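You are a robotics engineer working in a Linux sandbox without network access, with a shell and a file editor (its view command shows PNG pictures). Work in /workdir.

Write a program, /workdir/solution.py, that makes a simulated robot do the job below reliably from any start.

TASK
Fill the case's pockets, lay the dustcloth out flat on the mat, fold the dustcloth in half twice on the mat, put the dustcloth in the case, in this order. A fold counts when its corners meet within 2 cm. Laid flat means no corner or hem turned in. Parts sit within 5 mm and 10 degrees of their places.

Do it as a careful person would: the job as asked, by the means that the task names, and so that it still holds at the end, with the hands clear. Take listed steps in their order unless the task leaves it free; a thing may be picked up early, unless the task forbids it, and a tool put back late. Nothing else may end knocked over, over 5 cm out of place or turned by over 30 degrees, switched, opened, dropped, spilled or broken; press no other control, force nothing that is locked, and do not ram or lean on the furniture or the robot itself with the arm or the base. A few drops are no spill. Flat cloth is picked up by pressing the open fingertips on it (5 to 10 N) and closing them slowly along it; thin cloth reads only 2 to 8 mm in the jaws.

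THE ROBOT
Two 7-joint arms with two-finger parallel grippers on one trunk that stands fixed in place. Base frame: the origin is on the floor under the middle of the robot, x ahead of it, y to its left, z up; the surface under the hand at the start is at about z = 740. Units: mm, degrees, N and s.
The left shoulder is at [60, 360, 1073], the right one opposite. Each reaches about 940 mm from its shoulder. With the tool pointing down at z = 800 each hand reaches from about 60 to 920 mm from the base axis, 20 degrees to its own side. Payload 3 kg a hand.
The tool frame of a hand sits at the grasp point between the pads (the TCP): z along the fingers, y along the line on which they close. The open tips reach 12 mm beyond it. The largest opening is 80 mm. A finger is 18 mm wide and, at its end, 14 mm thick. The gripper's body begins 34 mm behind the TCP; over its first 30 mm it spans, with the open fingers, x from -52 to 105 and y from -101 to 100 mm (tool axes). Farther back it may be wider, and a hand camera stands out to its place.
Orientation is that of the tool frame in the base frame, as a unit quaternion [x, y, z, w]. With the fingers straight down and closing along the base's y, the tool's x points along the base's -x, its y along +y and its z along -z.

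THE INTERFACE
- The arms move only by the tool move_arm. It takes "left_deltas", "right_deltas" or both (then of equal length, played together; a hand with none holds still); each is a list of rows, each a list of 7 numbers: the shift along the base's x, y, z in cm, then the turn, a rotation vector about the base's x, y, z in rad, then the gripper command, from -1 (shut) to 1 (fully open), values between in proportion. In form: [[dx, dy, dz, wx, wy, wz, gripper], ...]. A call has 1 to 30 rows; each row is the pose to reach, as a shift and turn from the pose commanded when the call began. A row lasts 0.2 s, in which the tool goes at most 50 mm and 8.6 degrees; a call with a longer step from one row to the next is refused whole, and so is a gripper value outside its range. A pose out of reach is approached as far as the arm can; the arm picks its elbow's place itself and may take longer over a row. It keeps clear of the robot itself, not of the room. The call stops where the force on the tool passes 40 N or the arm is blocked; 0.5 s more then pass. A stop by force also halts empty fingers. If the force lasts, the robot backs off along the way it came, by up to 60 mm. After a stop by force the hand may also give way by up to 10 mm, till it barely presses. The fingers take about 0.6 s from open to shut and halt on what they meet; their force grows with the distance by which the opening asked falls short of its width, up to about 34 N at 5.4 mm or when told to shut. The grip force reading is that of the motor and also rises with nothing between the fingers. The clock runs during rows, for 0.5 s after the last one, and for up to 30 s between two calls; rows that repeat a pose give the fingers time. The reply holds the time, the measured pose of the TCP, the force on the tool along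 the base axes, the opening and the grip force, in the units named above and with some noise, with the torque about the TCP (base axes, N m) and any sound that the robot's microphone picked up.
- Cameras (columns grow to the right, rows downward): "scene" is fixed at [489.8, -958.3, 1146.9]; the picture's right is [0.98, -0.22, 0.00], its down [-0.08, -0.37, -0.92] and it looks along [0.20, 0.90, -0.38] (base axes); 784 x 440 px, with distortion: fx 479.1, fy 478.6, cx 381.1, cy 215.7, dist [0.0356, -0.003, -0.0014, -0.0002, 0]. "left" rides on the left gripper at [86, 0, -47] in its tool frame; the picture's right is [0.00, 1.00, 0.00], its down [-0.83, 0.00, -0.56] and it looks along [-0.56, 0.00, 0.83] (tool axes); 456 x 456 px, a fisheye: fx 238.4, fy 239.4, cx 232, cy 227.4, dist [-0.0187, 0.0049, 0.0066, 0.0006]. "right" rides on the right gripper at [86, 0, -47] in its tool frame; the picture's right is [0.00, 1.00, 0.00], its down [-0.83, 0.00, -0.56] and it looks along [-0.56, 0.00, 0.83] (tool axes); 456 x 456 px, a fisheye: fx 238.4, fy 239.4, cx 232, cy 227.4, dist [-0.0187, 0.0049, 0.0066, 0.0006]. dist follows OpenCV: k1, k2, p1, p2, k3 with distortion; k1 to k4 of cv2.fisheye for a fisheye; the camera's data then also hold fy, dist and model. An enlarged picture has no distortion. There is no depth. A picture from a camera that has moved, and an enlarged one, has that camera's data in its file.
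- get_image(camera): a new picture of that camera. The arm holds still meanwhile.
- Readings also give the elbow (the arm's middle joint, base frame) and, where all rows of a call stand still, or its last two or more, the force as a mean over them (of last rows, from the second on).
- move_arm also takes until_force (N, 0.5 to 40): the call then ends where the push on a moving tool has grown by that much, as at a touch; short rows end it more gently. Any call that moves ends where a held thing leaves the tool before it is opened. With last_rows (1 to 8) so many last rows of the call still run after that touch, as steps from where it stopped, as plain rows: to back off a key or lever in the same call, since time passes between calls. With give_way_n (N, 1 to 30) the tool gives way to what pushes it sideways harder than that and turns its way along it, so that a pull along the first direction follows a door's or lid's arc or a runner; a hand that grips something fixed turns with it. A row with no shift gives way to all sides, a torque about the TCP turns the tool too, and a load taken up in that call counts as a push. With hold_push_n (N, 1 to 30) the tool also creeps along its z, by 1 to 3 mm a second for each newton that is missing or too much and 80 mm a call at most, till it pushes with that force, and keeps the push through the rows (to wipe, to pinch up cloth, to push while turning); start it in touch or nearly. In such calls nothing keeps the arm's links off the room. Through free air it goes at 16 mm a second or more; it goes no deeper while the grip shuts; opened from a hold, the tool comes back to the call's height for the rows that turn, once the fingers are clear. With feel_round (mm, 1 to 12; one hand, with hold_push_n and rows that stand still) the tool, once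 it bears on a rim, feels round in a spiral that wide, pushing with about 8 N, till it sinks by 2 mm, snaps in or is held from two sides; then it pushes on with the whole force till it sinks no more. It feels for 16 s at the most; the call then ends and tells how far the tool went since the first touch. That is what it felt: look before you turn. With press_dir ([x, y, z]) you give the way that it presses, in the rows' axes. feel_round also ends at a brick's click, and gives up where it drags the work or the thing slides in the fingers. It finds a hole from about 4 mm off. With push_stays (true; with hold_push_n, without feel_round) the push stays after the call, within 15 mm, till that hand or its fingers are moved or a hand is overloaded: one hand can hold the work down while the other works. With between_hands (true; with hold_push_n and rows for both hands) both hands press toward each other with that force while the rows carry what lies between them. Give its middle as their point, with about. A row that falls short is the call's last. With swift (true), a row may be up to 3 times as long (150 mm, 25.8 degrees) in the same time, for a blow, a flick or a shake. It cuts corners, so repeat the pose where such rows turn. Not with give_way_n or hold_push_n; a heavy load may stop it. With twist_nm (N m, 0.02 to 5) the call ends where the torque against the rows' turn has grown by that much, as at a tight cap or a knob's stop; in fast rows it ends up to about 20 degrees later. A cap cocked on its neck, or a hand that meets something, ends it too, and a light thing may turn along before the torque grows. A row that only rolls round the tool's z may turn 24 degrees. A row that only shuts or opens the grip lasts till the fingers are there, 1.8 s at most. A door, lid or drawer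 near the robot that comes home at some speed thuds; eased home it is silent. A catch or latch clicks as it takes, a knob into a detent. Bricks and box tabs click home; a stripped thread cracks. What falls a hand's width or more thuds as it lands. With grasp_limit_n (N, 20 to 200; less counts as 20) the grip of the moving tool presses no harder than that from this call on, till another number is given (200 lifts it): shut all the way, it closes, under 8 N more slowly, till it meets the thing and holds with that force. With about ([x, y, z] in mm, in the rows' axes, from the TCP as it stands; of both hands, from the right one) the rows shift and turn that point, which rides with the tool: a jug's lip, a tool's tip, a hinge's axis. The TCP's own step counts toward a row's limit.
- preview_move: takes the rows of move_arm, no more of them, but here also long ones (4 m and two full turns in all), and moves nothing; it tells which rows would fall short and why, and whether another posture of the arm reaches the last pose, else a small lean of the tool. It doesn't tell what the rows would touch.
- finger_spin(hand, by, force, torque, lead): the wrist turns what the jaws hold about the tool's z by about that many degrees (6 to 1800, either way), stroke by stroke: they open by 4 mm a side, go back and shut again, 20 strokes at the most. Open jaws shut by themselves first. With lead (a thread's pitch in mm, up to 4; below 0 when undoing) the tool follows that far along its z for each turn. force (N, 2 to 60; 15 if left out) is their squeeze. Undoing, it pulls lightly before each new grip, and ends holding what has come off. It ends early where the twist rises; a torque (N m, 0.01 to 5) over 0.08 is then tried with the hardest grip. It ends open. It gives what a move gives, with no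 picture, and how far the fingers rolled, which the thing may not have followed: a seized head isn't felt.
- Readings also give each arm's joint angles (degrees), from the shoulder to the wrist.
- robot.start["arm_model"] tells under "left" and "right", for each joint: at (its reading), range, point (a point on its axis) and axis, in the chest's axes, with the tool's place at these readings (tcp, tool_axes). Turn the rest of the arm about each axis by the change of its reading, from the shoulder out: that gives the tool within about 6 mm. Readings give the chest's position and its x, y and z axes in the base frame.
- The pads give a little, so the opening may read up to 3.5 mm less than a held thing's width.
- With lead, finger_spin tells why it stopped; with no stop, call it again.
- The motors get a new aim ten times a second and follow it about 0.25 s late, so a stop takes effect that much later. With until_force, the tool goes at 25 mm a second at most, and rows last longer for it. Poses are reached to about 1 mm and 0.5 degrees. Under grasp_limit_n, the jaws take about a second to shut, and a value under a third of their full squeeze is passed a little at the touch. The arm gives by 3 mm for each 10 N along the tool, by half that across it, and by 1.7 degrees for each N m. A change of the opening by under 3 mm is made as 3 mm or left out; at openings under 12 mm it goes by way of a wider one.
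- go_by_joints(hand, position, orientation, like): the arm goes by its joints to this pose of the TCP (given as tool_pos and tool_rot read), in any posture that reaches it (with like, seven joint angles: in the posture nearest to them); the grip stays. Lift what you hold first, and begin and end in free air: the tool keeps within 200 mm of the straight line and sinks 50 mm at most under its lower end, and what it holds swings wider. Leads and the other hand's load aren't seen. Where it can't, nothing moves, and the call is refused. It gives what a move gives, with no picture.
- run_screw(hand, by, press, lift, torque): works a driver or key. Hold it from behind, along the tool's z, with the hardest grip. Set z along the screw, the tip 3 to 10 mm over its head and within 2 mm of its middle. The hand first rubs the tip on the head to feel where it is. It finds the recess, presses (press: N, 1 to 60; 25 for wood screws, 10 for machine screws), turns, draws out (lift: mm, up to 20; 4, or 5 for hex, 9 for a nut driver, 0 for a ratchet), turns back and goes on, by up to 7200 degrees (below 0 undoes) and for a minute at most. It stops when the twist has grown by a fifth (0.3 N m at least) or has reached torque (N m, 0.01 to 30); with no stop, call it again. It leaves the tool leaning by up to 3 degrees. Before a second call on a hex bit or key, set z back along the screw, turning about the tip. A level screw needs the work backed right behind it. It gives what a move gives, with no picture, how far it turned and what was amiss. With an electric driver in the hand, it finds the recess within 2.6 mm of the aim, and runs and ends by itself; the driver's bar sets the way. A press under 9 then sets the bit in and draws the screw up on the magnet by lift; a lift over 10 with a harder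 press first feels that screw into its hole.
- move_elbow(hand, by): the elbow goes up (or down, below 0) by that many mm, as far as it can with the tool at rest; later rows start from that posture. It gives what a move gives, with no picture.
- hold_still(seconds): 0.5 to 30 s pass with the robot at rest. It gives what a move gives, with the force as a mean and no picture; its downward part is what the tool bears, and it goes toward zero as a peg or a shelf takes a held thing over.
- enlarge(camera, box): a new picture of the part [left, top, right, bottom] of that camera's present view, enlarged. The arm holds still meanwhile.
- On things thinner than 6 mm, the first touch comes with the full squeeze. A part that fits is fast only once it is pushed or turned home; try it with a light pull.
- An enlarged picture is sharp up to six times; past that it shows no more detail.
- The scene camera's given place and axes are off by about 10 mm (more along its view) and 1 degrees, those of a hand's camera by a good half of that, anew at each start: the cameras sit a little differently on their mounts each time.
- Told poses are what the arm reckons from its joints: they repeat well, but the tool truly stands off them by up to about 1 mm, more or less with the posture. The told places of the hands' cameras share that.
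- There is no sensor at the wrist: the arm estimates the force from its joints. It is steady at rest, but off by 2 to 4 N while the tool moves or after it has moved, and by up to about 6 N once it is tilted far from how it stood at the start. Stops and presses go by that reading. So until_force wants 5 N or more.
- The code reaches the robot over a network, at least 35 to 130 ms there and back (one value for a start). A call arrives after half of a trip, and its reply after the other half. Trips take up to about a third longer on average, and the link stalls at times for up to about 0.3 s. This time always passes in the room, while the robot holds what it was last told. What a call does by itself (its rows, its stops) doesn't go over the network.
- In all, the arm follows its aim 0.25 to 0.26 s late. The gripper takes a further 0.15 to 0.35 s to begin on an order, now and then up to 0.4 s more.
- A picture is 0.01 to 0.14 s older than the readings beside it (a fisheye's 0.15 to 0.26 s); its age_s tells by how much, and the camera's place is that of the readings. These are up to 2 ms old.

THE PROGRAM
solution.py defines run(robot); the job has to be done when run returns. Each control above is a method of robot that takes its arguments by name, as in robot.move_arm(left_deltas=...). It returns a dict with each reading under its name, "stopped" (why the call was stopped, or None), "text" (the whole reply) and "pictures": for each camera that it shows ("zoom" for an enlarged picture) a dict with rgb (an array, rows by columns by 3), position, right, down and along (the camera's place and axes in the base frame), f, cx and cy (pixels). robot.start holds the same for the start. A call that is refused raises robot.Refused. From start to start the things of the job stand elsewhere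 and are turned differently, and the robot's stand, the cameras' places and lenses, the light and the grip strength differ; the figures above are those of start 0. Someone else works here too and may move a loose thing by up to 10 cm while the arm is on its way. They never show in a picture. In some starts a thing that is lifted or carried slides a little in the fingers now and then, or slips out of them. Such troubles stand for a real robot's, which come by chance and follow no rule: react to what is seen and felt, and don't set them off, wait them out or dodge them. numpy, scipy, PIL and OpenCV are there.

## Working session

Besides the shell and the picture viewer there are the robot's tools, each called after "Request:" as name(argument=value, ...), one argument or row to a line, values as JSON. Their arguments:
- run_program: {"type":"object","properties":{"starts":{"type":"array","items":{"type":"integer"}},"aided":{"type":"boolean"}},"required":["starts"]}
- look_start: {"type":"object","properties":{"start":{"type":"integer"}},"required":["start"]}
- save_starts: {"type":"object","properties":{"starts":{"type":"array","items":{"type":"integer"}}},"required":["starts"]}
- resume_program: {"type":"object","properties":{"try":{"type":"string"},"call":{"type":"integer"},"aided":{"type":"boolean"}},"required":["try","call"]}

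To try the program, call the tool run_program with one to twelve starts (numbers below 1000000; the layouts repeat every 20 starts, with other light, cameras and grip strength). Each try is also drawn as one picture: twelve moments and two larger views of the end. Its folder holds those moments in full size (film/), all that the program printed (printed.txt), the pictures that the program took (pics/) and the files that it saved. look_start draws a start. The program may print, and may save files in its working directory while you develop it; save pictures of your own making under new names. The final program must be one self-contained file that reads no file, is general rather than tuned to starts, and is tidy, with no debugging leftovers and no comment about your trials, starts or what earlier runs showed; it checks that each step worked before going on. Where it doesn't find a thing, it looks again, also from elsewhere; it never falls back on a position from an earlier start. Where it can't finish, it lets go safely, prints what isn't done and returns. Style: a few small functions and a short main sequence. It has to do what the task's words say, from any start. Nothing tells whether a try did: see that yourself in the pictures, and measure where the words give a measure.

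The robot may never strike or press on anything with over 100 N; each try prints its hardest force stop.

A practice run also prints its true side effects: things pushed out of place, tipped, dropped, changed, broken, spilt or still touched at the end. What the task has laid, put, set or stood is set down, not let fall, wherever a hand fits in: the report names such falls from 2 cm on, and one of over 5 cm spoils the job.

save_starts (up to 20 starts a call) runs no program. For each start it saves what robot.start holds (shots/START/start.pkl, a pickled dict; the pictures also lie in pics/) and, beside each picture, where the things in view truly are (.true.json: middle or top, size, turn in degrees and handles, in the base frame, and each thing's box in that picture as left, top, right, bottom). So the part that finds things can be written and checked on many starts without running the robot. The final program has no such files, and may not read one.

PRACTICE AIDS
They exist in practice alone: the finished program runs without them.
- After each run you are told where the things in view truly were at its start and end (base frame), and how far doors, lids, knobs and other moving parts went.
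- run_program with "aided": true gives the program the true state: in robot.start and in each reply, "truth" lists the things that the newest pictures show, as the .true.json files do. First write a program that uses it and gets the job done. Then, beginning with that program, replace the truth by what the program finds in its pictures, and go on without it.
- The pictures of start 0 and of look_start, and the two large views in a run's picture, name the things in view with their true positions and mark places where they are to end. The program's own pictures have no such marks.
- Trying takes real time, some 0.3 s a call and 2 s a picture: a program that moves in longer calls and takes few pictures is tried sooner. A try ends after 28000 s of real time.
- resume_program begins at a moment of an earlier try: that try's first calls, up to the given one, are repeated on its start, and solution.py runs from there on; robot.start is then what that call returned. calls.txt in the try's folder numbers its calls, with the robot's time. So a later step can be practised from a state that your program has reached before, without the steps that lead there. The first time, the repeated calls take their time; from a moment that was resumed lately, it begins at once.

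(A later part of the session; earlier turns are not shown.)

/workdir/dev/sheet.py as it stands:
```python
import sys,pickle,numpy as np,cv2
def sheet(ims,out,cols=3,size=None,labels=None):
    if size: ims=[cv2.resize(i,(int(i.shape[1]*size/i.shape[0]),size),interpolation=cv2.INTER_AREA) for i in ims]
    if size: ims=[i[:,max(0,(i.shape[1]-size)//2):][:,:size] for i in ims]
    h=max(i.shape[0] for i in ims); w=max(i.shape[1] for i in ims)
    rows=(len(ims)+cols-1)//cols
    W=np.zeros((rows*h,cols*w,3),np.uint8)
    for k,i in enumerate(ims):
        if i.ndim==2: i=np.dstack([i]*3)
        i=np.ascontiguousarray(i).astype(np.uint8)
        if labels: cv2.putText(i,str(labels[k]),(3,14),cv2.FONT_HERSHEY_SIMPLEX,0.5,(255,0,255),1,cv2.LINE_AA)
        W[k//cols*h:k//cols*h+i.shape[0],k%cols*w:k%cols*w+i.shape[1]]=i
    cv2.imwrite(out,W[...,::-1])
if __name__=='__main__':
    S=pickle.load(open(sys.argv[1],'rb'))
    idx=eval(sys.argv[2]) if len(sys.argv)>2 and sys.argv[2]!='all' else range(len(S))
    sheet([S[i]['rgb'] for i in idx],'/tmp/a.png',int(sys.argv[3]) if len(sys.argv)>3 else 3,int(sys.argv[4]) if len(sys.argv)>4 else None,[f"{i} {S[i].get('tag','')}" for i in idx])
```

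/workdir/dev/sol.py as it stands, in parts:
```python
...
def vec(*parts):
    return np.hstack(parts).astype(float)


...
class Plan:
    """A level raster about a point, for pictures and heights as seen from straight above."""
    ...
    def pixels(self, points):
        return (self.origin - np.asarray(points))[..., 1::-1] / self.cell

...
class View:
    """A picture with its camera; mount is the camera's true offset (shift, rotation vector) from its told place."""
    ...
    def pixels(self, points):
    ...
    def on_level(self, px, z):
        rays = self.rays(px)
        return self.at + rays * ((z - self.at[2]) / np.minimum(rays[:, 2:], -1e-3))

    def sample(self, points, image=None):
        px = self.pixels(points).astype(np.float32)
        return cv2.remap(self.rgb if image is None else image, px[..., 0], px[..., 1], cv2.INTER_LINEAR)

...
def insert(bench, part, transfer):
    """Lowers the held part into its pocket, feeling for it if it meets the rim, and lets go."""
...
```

View /tmp/a.png

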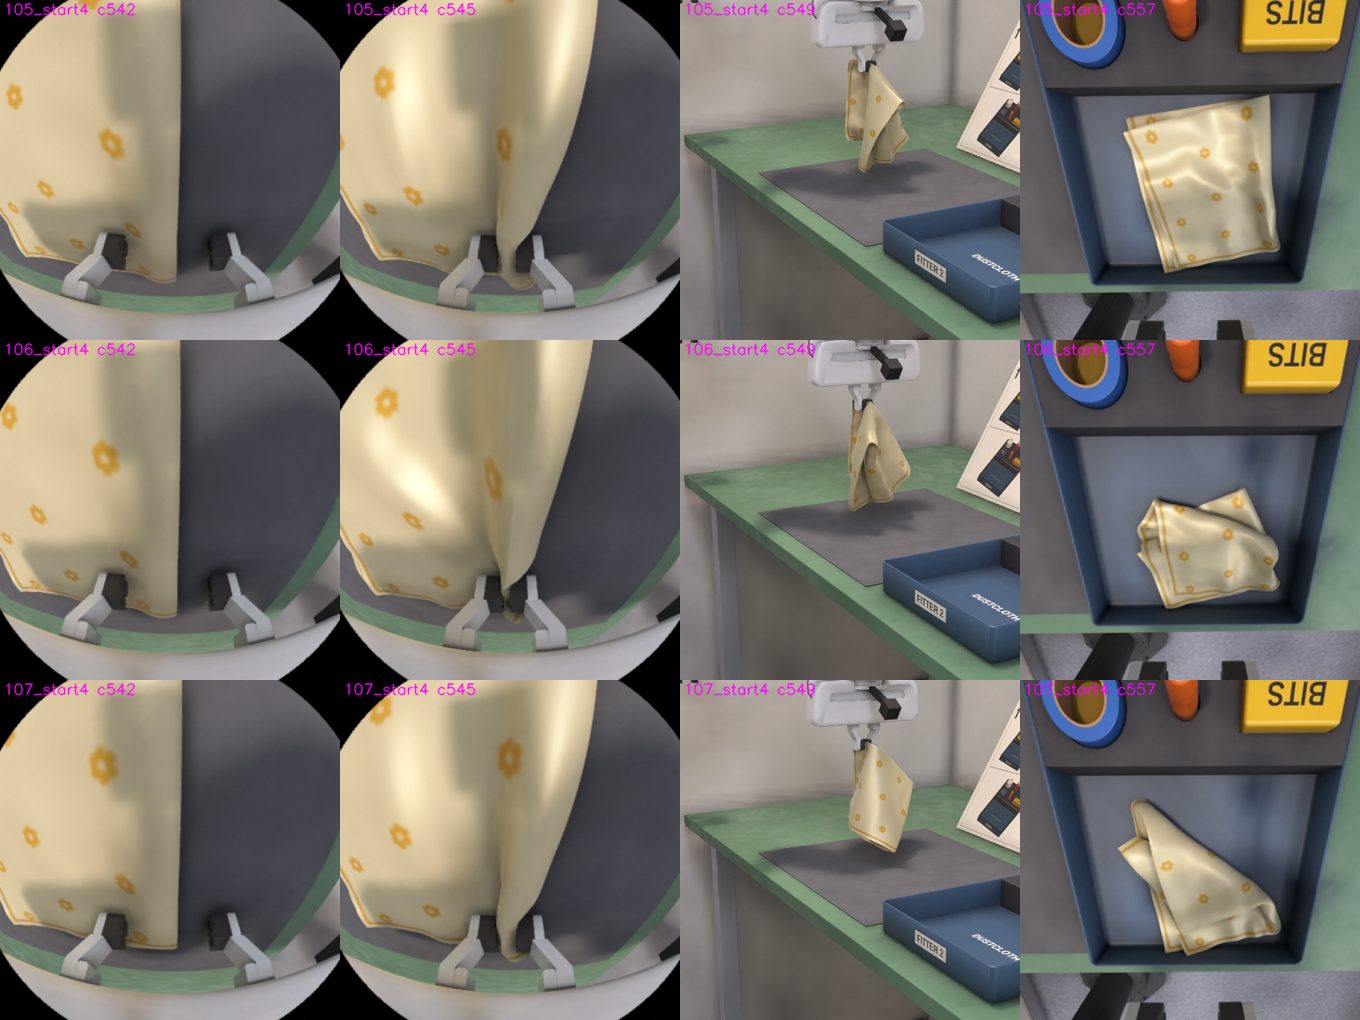

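```bash
cd /workdir; cat dev/plan.py; cat /tmp/t2.py | head -30; ls runs | wc -l; ls shots | head -30; python3 - <<'EOF'
import pickle,glob
for f in sorted(glob.glob('runs/0[1-4]*/shots.pkl')):
    try: s=pickle.load(open(f,'rb'))
    except Exception as e: print(f,'bad'); continue
    out=[]
    for i,p in enumerate(s):
        t=[x for x in (p.get('truth') or []) if x['name']=='dustcloth']
        if p['cam'] in('left','right') and t and p['position'][2]>980: out.append(f"{i}:{p['cam'][0]}{'z' if p.get('model')!='fisheye' else ''}{t[0].get('lies_open')}")
    print(f[5:16],len(s),s[0]['rgb'].shape if s else '',' '.join(out)[:200])
EOF
```

```text
import sys,pickle,glob; sys.path.insert(0,'/workdir/dev')
from sol import *
from sheet import sheet
import os; os.system("rm -f /tmp/a.png")
d=sys.argv[1] if sys.argv[1]!='-' else sorted(glob.glob('/workdir/runs/*'))[-1]
S=pickle.load(open(d+'/shots.pkl','rb'))
idx=eval(sys.argv[2]); cell=float(sys.argv[3]) if len(sys.argv)>3 else 0.6
c=eval(sys.argv[5]) if len(sys.argv)>5 else (735,-40,190,220)
ims=[]
for i in idx:
    p=S[i]; v=View(p,p['mount']); plan=Plan(vec(c[0],c[1],743),c[2],c[3],cell); im=v.sample(plan.points)
    for t in p['truth'] or []:
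        if t['name']=='dustcloth':
            for k,q in enumerate(t['own_corners']): cv2.circle(im,tuple(int(a) for a in plan.pixels(q)),4,[(255,0,0),(0,0,255)][k%2],1)
    ims.append(im)
sheet(ims,'/tmp/a.png',int(sys.argv[4]) if len(sys.argv)>4 else 2,None,[f"{i} {S[i]['tag']}" for i in idx])
import sys; sys.path.insert(0,'/workdir/dev')
from sol import *
class R_: 
    start={'chest position':[0,0,1073],'left_tool_pos':[500,200,1000],'right_tool_pos':[500,-200,1000],'left_tool_rot':[0,1,0,0],'right_tool_rot':[0,1,0,0]}
rig=Rig(R_()); R=rig.right
w=R.gazing(vec(776,-62,742),220,(46.7-125,0,0)); print(w,R.overreach(w[:3],w[3:6]))
124
0
1
10
11
12
13
14
15
16
17
18
19
2
3
4
5
6
7
8
9
010_start0/ 67 (456, 456, 3) 0:l0.28 1:r0.28 2:l0.28 3:r0.28 4:l0.28 5:r0.28 6:l0.28 7:r0.28 10:l0.28 11:r0.28 12:l0.28 13:r0.28 14:l0.28 15:r0.28 16:l0.28 17:r0.28 18:r0.28 24:r0.28 29:r0.28 30:r0.28 34:r0.28 36:r0.28 38:r0.28 3
010_start4/ 48 (456, 456, 3) 0:l0.24 1:r0.24 2:l0.24 3:r0.24 4:l0.24 5:r0.24 6:l0.24 7:r0.24 10:l0.24 11:r0.24 12:l0.24 13:r0.24 14:l0.24 15:r0.24 16:l0.24 17:r0.24 18:r0.24 19:r0.24 24:r0.24 25:r0.24 30:r0.24 31:r0.24 36:r0.24 4
010_start5/ 70 (456, 456, 3) 0:l0.22 1:r0.22 2:l0.22 3:r0.22 4:l0.22 5:r0.22 6:l0.22 7:r0.22 10:l0.22 11:r0.22 12:l0.22 13:r0.22 14:l0.22 15:r0.22 16:l0.22 17:r0.22 18:r0.22 19:r0.22 25:r0.22 30:r0.22 31:r0.22 36:r0.22 37:r0.22 3
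010_start6/ 46 (456, 456, 3) 0:l0.2 1:r0.2 2:l0.2 3:r0.2 4:l0.2 5:r0.2 6:l0.2 7:r0.2 10:l0.2 11:r0.2 12:l0.2 13:r0.2 14:l0.2 15:r0.2 16:l0.2 17:r0.2 18:r0.2 23:r0.2 28:r0.2 29:r0.2 34:r0.2 39:r0.2 44:r0.2 45:r0.2
011_start0/ 108 (456, 456, 3) 0:l0.28 1:r0.28 2:l0.28 3:r0.28 4:l0.28 5:r0.28 6:l0.28 7:r0.28 10:l0.28 11:r0.28 12:l0.28 13:r0.28 14:l0.28 15:r0.28 16:l0.28 17:r0.28 18:r0.28 24:r0.28 29:r0.28 32:r0.28 35:r0.28 38:r0.28 41:r0.28 4
011_start11 33 (456, 456, 3) 0:l0.24 1:r0.24 2:l0.24 3:r0.24 4:l0.24 5:r0.24 6:l0.24 7:r0.24 10:l0.24 11:r0.24 12:l0.24 13:r0.24 14:l0.24 15:r0.24 16:l0.24 17:r0.24 18:r0.24 19:r0.24 24:r0.24 27:r0.24 32:r0.24
011_start4/ 52 (456, 456, 3) 0:l0.24 1:r0.24 2:l0.24 3:r0.24 4:l0.24 5:r0.24 6:l0.24 7:r0.24 10:l0.24 11:r0.24 12:l0.24 13:r0.24 14:l0.24 15:r0.24 16:l0.24 17:r0.24 18:r0.24 19:r0.24 24:r0.24 25:r0.24 30:r0.24 31:r0.24 36:r0.24 4
011_start6/ 63 (456, 456, 3) 0:l0.2 1:r0.2 2:l0.2 3:r0.2 4:l0.2 5:r0.2 6:l0.2 7:r0.2 10:l0.2 11:r0.2 12:l0.2 13:r0.2 14:l0.2 15:r0.2 16:l0.2 17:r0.2 18:r0.2 23:r0.2 28:r0.2 31:r0.2 34:r0.2 37:r0.2 40:r0.2 43:r0.2 46:r0.2 51:r0.2 
012_start4/ 9 (456, 456, 3) 0:l0.24 1:lz0.24 3:r0.11 5:r0.11 6:r0.11 7:r0.23
013_start4/ 9 (456, 456, 3) 1:r0.12 2:r0.12 3:r0.11 4:r0.11 5:r0.11 6:r0.11 7:r0.33
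015_start4/ 0  
016_start4/ 0  
017_start4/ 0  
018_start4/ 6 (456, 456, 3) 2:l0.22 4:r0.54
019_start4/ 3 (440, 784, 3) 2:rz0.54
020_start4/ 5 (456, 456, 3) 4:rz0.34
021_start4/ 16 (440, 784, 3) 
022_start4/ 5 (456, 456, 3) 4:rz0.32
023_start4/ 5 (456, 456, 3) 4:rz0.8
024_start4/ 5 (456, 456, 3) 4:rz0.9
025_start4/ 13 (456, 456, 3) 12:rz0.88
026_start4/ 1 (456, 456, 3) 0:rz0.92
027_start4/ 2 (456, 456, 3) 0:rz0.92 1:rz0.93
028_start4/ 7 (456, 456, 3) 6:rz0.4
029_start4/ 0  
030_start4/ 1 (456, 456, 3) 0:rz0.82
031_start4/ 7 (456, 456, 3) 6:rz0.87
032_start4/ 7 (456, 456, 3) 6:rz0.88
033_start4/ 11 (456, 456, 3) 10:rz0.89
034_start4/ 7 (456, 456, 3) 6:rz0.9
035_start4/ 8 (456, 456, 3) 7:rz0.9
036_start4/ 5 (443, 784, 3) 3:rz0.75 4:rz1.0
037_start4/ 10 (456, 456, 3) 5:rz0.51 9:l0.19
038_start4/ 3 (456, 456, 3) 
039_start4/ 3 (456, 456, 3) 
040_start4/ 3 (456, 456, 3) 
041_start4/ 3 (443, 784, 3) 1:rz0.39
042_start4/ 0  
043_start4/ 0  
044_start4/ 0  
045_start4/ 4 (456, 456, 3) 
046_start4/ 4 (456, 456, 3) 
047_start4/ 5 (456, 456, 3) 
048_start4/ 4 (456, 456, 3) 
049_start4/ 4 (456, 456, 3) 
```

```bash
cd /workdir; cat dev/sheet.py; cat > /tmp/v1.py <<'EOF'
import sys,pickle,glob; sys.path.insert(0,'/workdir/dev')
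from sol import *
from sheet import sheet
ims=[];lab=[]
for s in range(20):
    st=pickle.load(open(f'/workdir/shots/{s}/start.pkl','rb')); p=st['pictures']['left']
    import json
    t=json.load(open(glob.glob(f'/workdir/shots/{s}/pics/*left.true.json')[0]))
    t=t if isinstance(t,list) else t.get('things',t)
    c=[x for x in t if x['name']=='dustcloth'][0]
    v=View(p,np.zeros(6)); plan=Plan(vec(c['centre'][:2],755),190,190,1.2); im=v.sample(plan.points)
    for q in c['own_corners']: cv2.circle(im,tuple(int(a) for a in plan.pixels(v.on_level(v.pixels([q]),755)[0])),4,(255,0,0),1)
    ims.append(im); lab.append(f"{s} {np.round(c['centre']).astype(int)}")
    print(s,c['centre'],c.get('size'),np.array(c['own_corners']).astype(int).tolist(),c['lies_open'])
sheet(ims,'/tmp/a.png',5,None,lab)
EOF
python3 /tmp/v1.py
```

```text
import sys,pickle,numpy as np,cv2
def sheet(ims,out,cols=3,size=None,labels=None):
    if size: ims=[cv2.resize(i,(int(i.shape[1]*size/i.shape[0]),size),interpolation=cv2.INTER_AREA) for i in ims]
    if size: ims=[i[:,max(0,(i.shape[1]-size)//2):][:,:size] for i in ims]
    h=max(i.shape[0] for i in ims); w=max(i.shape[1] for i in ims)
    rows=(len(ims)+cols-1)//cols
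    W=np.zeros((rows*h,cols*w,3),np.uint8)
    for k,i in enumerate(ims):
        if i.ndim==2: i=np.dstack([i]*3)
        i=np.ascontiguousarray(i).astype(np.uint8)
        if labels: cv2.putText(i,str(labels[k]),(3,14),cv2.FONT_HERSHEY_SIMPLEX,0.5,(255,0,255),1,cv2.LINE_AA)
        W[k//cols*h:k//cols*h+i.shape[0],k%cols*w:k%cols*w+i.shape[1]]=i
    cv2.imwrite(out,W[...,::-1])
if __name__=='__main__':
    S=pickle.load(open(sys.argv[1],'rb'))
    idx=eval(sys.argv[2]) if len(sys.argv)>2 and sys.argv[2]!='all' else range(len(S))
    sheet([S[i]['rgb'] for i in idx],'/tmp/a.png',int(sys.argv[3]) if len(sys.argv)>3 else 3,int(sys.argv[4]) if len(sys.argv)>4 else None,[f"{i} {S[i].get('tag','')}" for i in idx])
0 [688.0, 324.0, 758.0] None [[596, 329, 741], [684, 242, 741], [751, 237, 741], [733, 454, 741]] 0.28
1 [698.0, 334.0, 760.0] None [[600, 328, 741], [695, 259, 741], [737, 260, 741], [759, 448, 741]] 0.27
2 [740.0, 330.0, 760.0] None [[664, 384, 742], [701, 263, 742], [727, 242, 749], [851, 407, 741]] 0.25
3 [698.0, 352.0, 761.0] None [[609, 356, 741], [687, 277, 742], [727, 260, 741], [761, 471, 742]] 0.24
4 [804.0, 258.0, 764.0] None [[733, 298, 741], [778, 188, 740], [819, 167, 741], [877, 369, 743]] 0.24
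5 [678.0, 293.0, 761.0] None [[592, 311, 741], [665, 205, 741], [695, 200, 741], [727, 407, 763]] 0.22
6 [698.0, 323.0, 762.0] None [[623, 350, 741], [699, 256, 742], [743, 237, 741], [730, 416, 741]] 0.2
7 [719.0, 287.0, 761.0] None [[634, 301, 741], [721, 218, 742], [778, 198, 741], [763, 420, 742]] 0.25
8 [673.0, 304.0, 761.0] None [[578, 304, 741], [647, 222, 741], [697, 208, 741], [759, 404, 741]] 0.24
9 [735.0, 329.0, 763.0] None [[655, 368, 741], [694, 259, 741], [723, 238, 741], [792, 415, 750]] 0.21
10 [766.0, 313.0, 762.0] None [[683, 314, 741], [765, 230, 741], [806, 229, 741], [791, 436, 743]] 0.25
11 [796.0, 403.0, 764.0] None [[728, 447, 741], [775, 338, 742], [814, 303, 741], [883, 503, 743]] 0.24
12 [701.0, 410.0, 762.0] None [[626, 455, 741], [653, 343, 741], [681, 325, 741], [818, 493, 744]] 0.23
13 [715.0, 290.0, 762.0] None [[643, 333, 741], [689, 220, 742], [734, 194, 741], [816, 373, 742]] 0.23
14 [715.0, 302.0, 762.0] None [[632, 352, 741], [668, 225, 741], [698, 205, 741], [822, 391, 742]] 0.24
15 [793.0, 322.0, 762.0] None [[724, 376, 741], [762, 248, 741], [811, 223, 741], [847, 443, 741]] 0.22
16 [814.0, 305.0, 762.0] None [[759, 356, 741], [772, 250, 742], [803, 207, 741], [917, 368, 743]] 0.23
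17 [767.0, 323.0, 761.0] None [[681, 344, 741], [768, 254, 741], [814, 241, 741], [815, 449, 741]] 0.23
18 [758.0, 315.0, 762.0] None [[687, 371, 741], [715, 248, 741], [750, 220, 741], [841, 421, 760]] 0.21
19 [755.0, 326.0, 760.0] None [[674, 355, 741], [741, 252, 742], [778, 234, 741], [826, 441, 742]] 0.24
```

View /tmp/a.png

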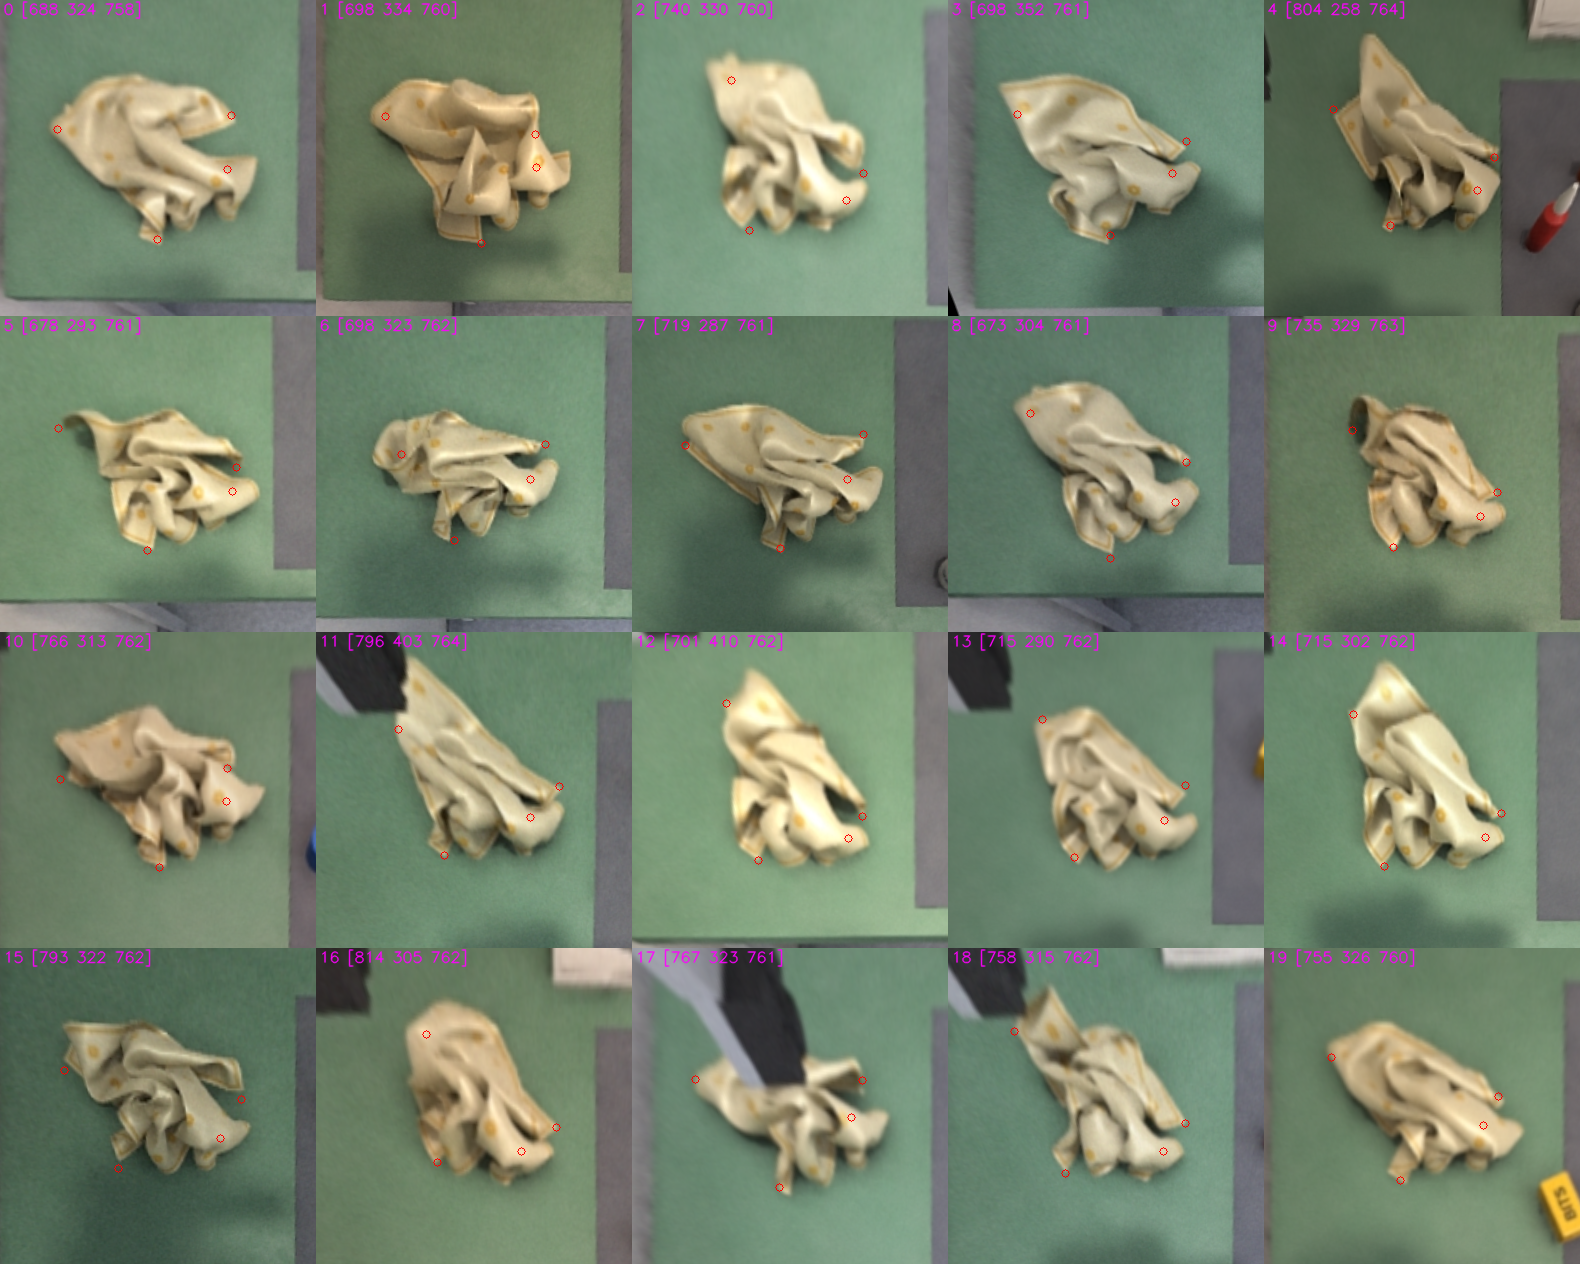

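```bash
cd /workdir; cat > /tmp/v2.py <<'EOF'
import sys,pickle,glob; sys.path.insert(0,'/workdir/dev')
from sol import *
from sheet import sheet
ims=[];lab=[]
for r,i in (('012',7),('013',7),('018',2),('018',4),('019',2),('020',4),('022',4),('023',4),('025',12),('030',0),('036',3),('036',4)):
    p=pickle.load(open(glob.glob(f'/workdir/runs/{r}_*')[0]+'/shots.pkl','rb'))[i]
    c=[x for x in p['truth'] if x['name']=='dustcloth'][0]
    v=View(p,p['mount']); plan=Plan(vec(c['centre'][:2],743),260,260,1.3); im=v.sample(plan.points)
    for k,q in enumerate(c['own_corners']): cv2.circle(im,tuple(int(a) for a in plan.pixels(q)),4,(255,0,0),1); cv2.putText(im,str(k),tuple(int(a)+4 for a in plan.pixels(q)),0,0.5,(255,0,0))
    ims.append(im); lab.append(f"{r} {np.round(c['centre']).astype(int)}")
sheet(ims,'/tmp/a.png',4,None,lab)
EOF
python3 /tmp/v2.py; for r in 013 018; do awk '/^def run\(robot\)/{c++} c>=1' runs/${r}_start4/solution.py | tail -24 | cut -c1-230; cut -c1-200 runs/${r}_start4/log.txt | head -12; done
```

```text
def run(robot):
    bench=restore(robot); rig=bench.rig; L,R=rig.hands
    c=vec(877,369,741); d=heading(-125.)
    pinch(L,c+20*d,(55,15,0),24)
    L.look()
    rig.move({L:[L.toward(L.pose.at+100*UP),L.toward(vec(650,150,1230),(0,0,0))]},speed=25)
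    rig.move({R:[R.waypoint(vec(560,-150,1000),(90,100,0))]})
    rig.rest(1.5); R.look(); say(tc(),L.reading('width'))
    for f in (45,90,135,180,225):
        L.go(attitude=(f,0,0)); rig.rest(1.0); R.look(); say(tc())
    checkpoint(bench,'cpx')
    L.go(attitude=(90,0,0))
    rig.move({R:[parking(R)]})
    rig.move({L:[L.toward(vec(650,-130,1180)),L.toward(vec(650,-130,1150)),L.toward(vec(680,280,790))]},speed=25)
    rig.move({R:[R.gazing(vec(700,0,742),380,(0,15,0))]}); R.look(); say(tc()); scene()
    checkpoint(bench,'cpx')

run = _wrap(run)
restored /workdir/runs/011_start4/cpb_185.pkl 0.20000000000004547
   [stop] 187 stopped in row 1 (left hand): the force on the tool changed by as much as was asked; the commanded pose now li
[187 t253.1] touch [863.4 351.3 755.3] [ 0.2 -0.3  0.5]
[188 t256.9] pinched [864.6 350.4 755.1] 1.7 [0.6 0.8 7.1]
[194 t270.1] ([[691, 152, 1000], [589, 120, 834], [679, 125, 903], [657, 141, 1208]], 0.12) 1.7
[197 t273.7] ([[672, 192, 1002], [640, 89, 834], [680, 170, 903], [659, 153, 1211]], 0.12)
[200 t277.3] ([[666, 197, 1004], [672, 87, 834], [675, 177, 902], [654, 160, 1210]], 0.11)
[203 t280.9] ([[630, 198, 1004], [712, 122, 834], [648, 184, 901], [645, 161, 1210]], 0.11)
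[206 t284.4] ([[603, 172, 1004], [713, 179, 834], [625, 175, 901], [639, 155, 1210]], 0.11)
[209 t288.4] ([[604, 129, 1003], [669, 215, 834], [617, 144, 901], [639, 147, 1211]], 0.11)
[210 t289.5] CHECKPOINT cpx 210
   [text] 213 ['left hand out of reach, approached as far as the arm can: row 10 (row 10: the arm is stretched; short by 12.0 mm and 0.0 degrees)']
def run(robot):
    bench=restore(robot); rig=bench.rig; L,R=rig.hands
    c=vec(714,-121,742)
    pinch({R:(c+[-1,22,0],(-90,0,0))},40); R.look()
    rig.move({L:[L.toward(vec(680,190,1000),(90,0,0))],R:[R.toward(vec(680,-170,1000),(-90,0,0))]},speed=20)
    rig.rest(1.0); scene(); L.look(); say(tc(),L.reading('width'),R.reading('width'),L.reading('contact_force'),R.reading('contact_force'))
    for y in (10,20,30):
        R.go(vec(680,-170-y,1000)); rig.rest(0.6); say(y,L.reading('width'),R.reading('width'),L.reading('contact_force'),R.reading('contact_force'))
    scene(); say(tc())
    R.go(vec(680,-175,1000))
    checkpoint(bench,'cpx')
    rig.move({L:[L.toward(vec(780,190,980)),L.toward(vec(780,190,930)),L.toward(vec(600,190,765))],R:[R.toward(vec(780,-175,980)),R.toward(vec(780,-175,930)),R.toward(vec(600,-175,765))]},speed=20)
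    rig.move({h:[h.toward(opening=40)]*3+[h.toward(h.pose.at+100*UP,opening=80)] for h in rig.hands})
    rig.move({R:[R.gazing(vec(700,0,742),380,(0,15,0))],L:[parking(L)]}); R.look(); say(tc()); scene()
    checkpoint(bench,'cpx')

run = _wrap(run)
restored /workdir/runs/013_start4/cpx_219.pkl 0.19999999999997725
[222 t324.3] touch right 0.0 [-0.1 -0.4  6.4]
[223 t335.1] pinched [712.1 -98.7 754.5] 2.0 [ 0.6 -0.3  7.5]
[229 t341.0] ([[687, 60, 795], [668, -180, 1010], [697, -64, 776], [691, 197, 985]], 0.22) 1.7 2.0 [0.3 1.6 0.5] [ 1.4 -1.9 -0.4]
[231 t343.1] 10 1.7 2.0 [0.3 2.2 0.7] [ 3.3 -1.9 -0.1]
[233 t345.0] 20 1.7 2.0 [-0.5  1.2 -0.2] [ 1.4 -0.1  0.8]
[235 t347.1] 30 1.7 2.0 [-0.8  0.9 -0.4] [ 1.7  0.7 -0.5]
[236 t347.1] ([[670, 41, 806], [667, -210, 1012], [693, -75, 785], [692, 196, 985]], 0.19)
[238 t349.0] CHECKPOINT cpx 238
[243 t361.6] ([[787, 58, 743], [555, -191, 742], [807, -70, 753], [608, 209, 743]], 0.54)
[245 t362.8] CHECKPOINT cpx 245
real 83 cpu 1
```

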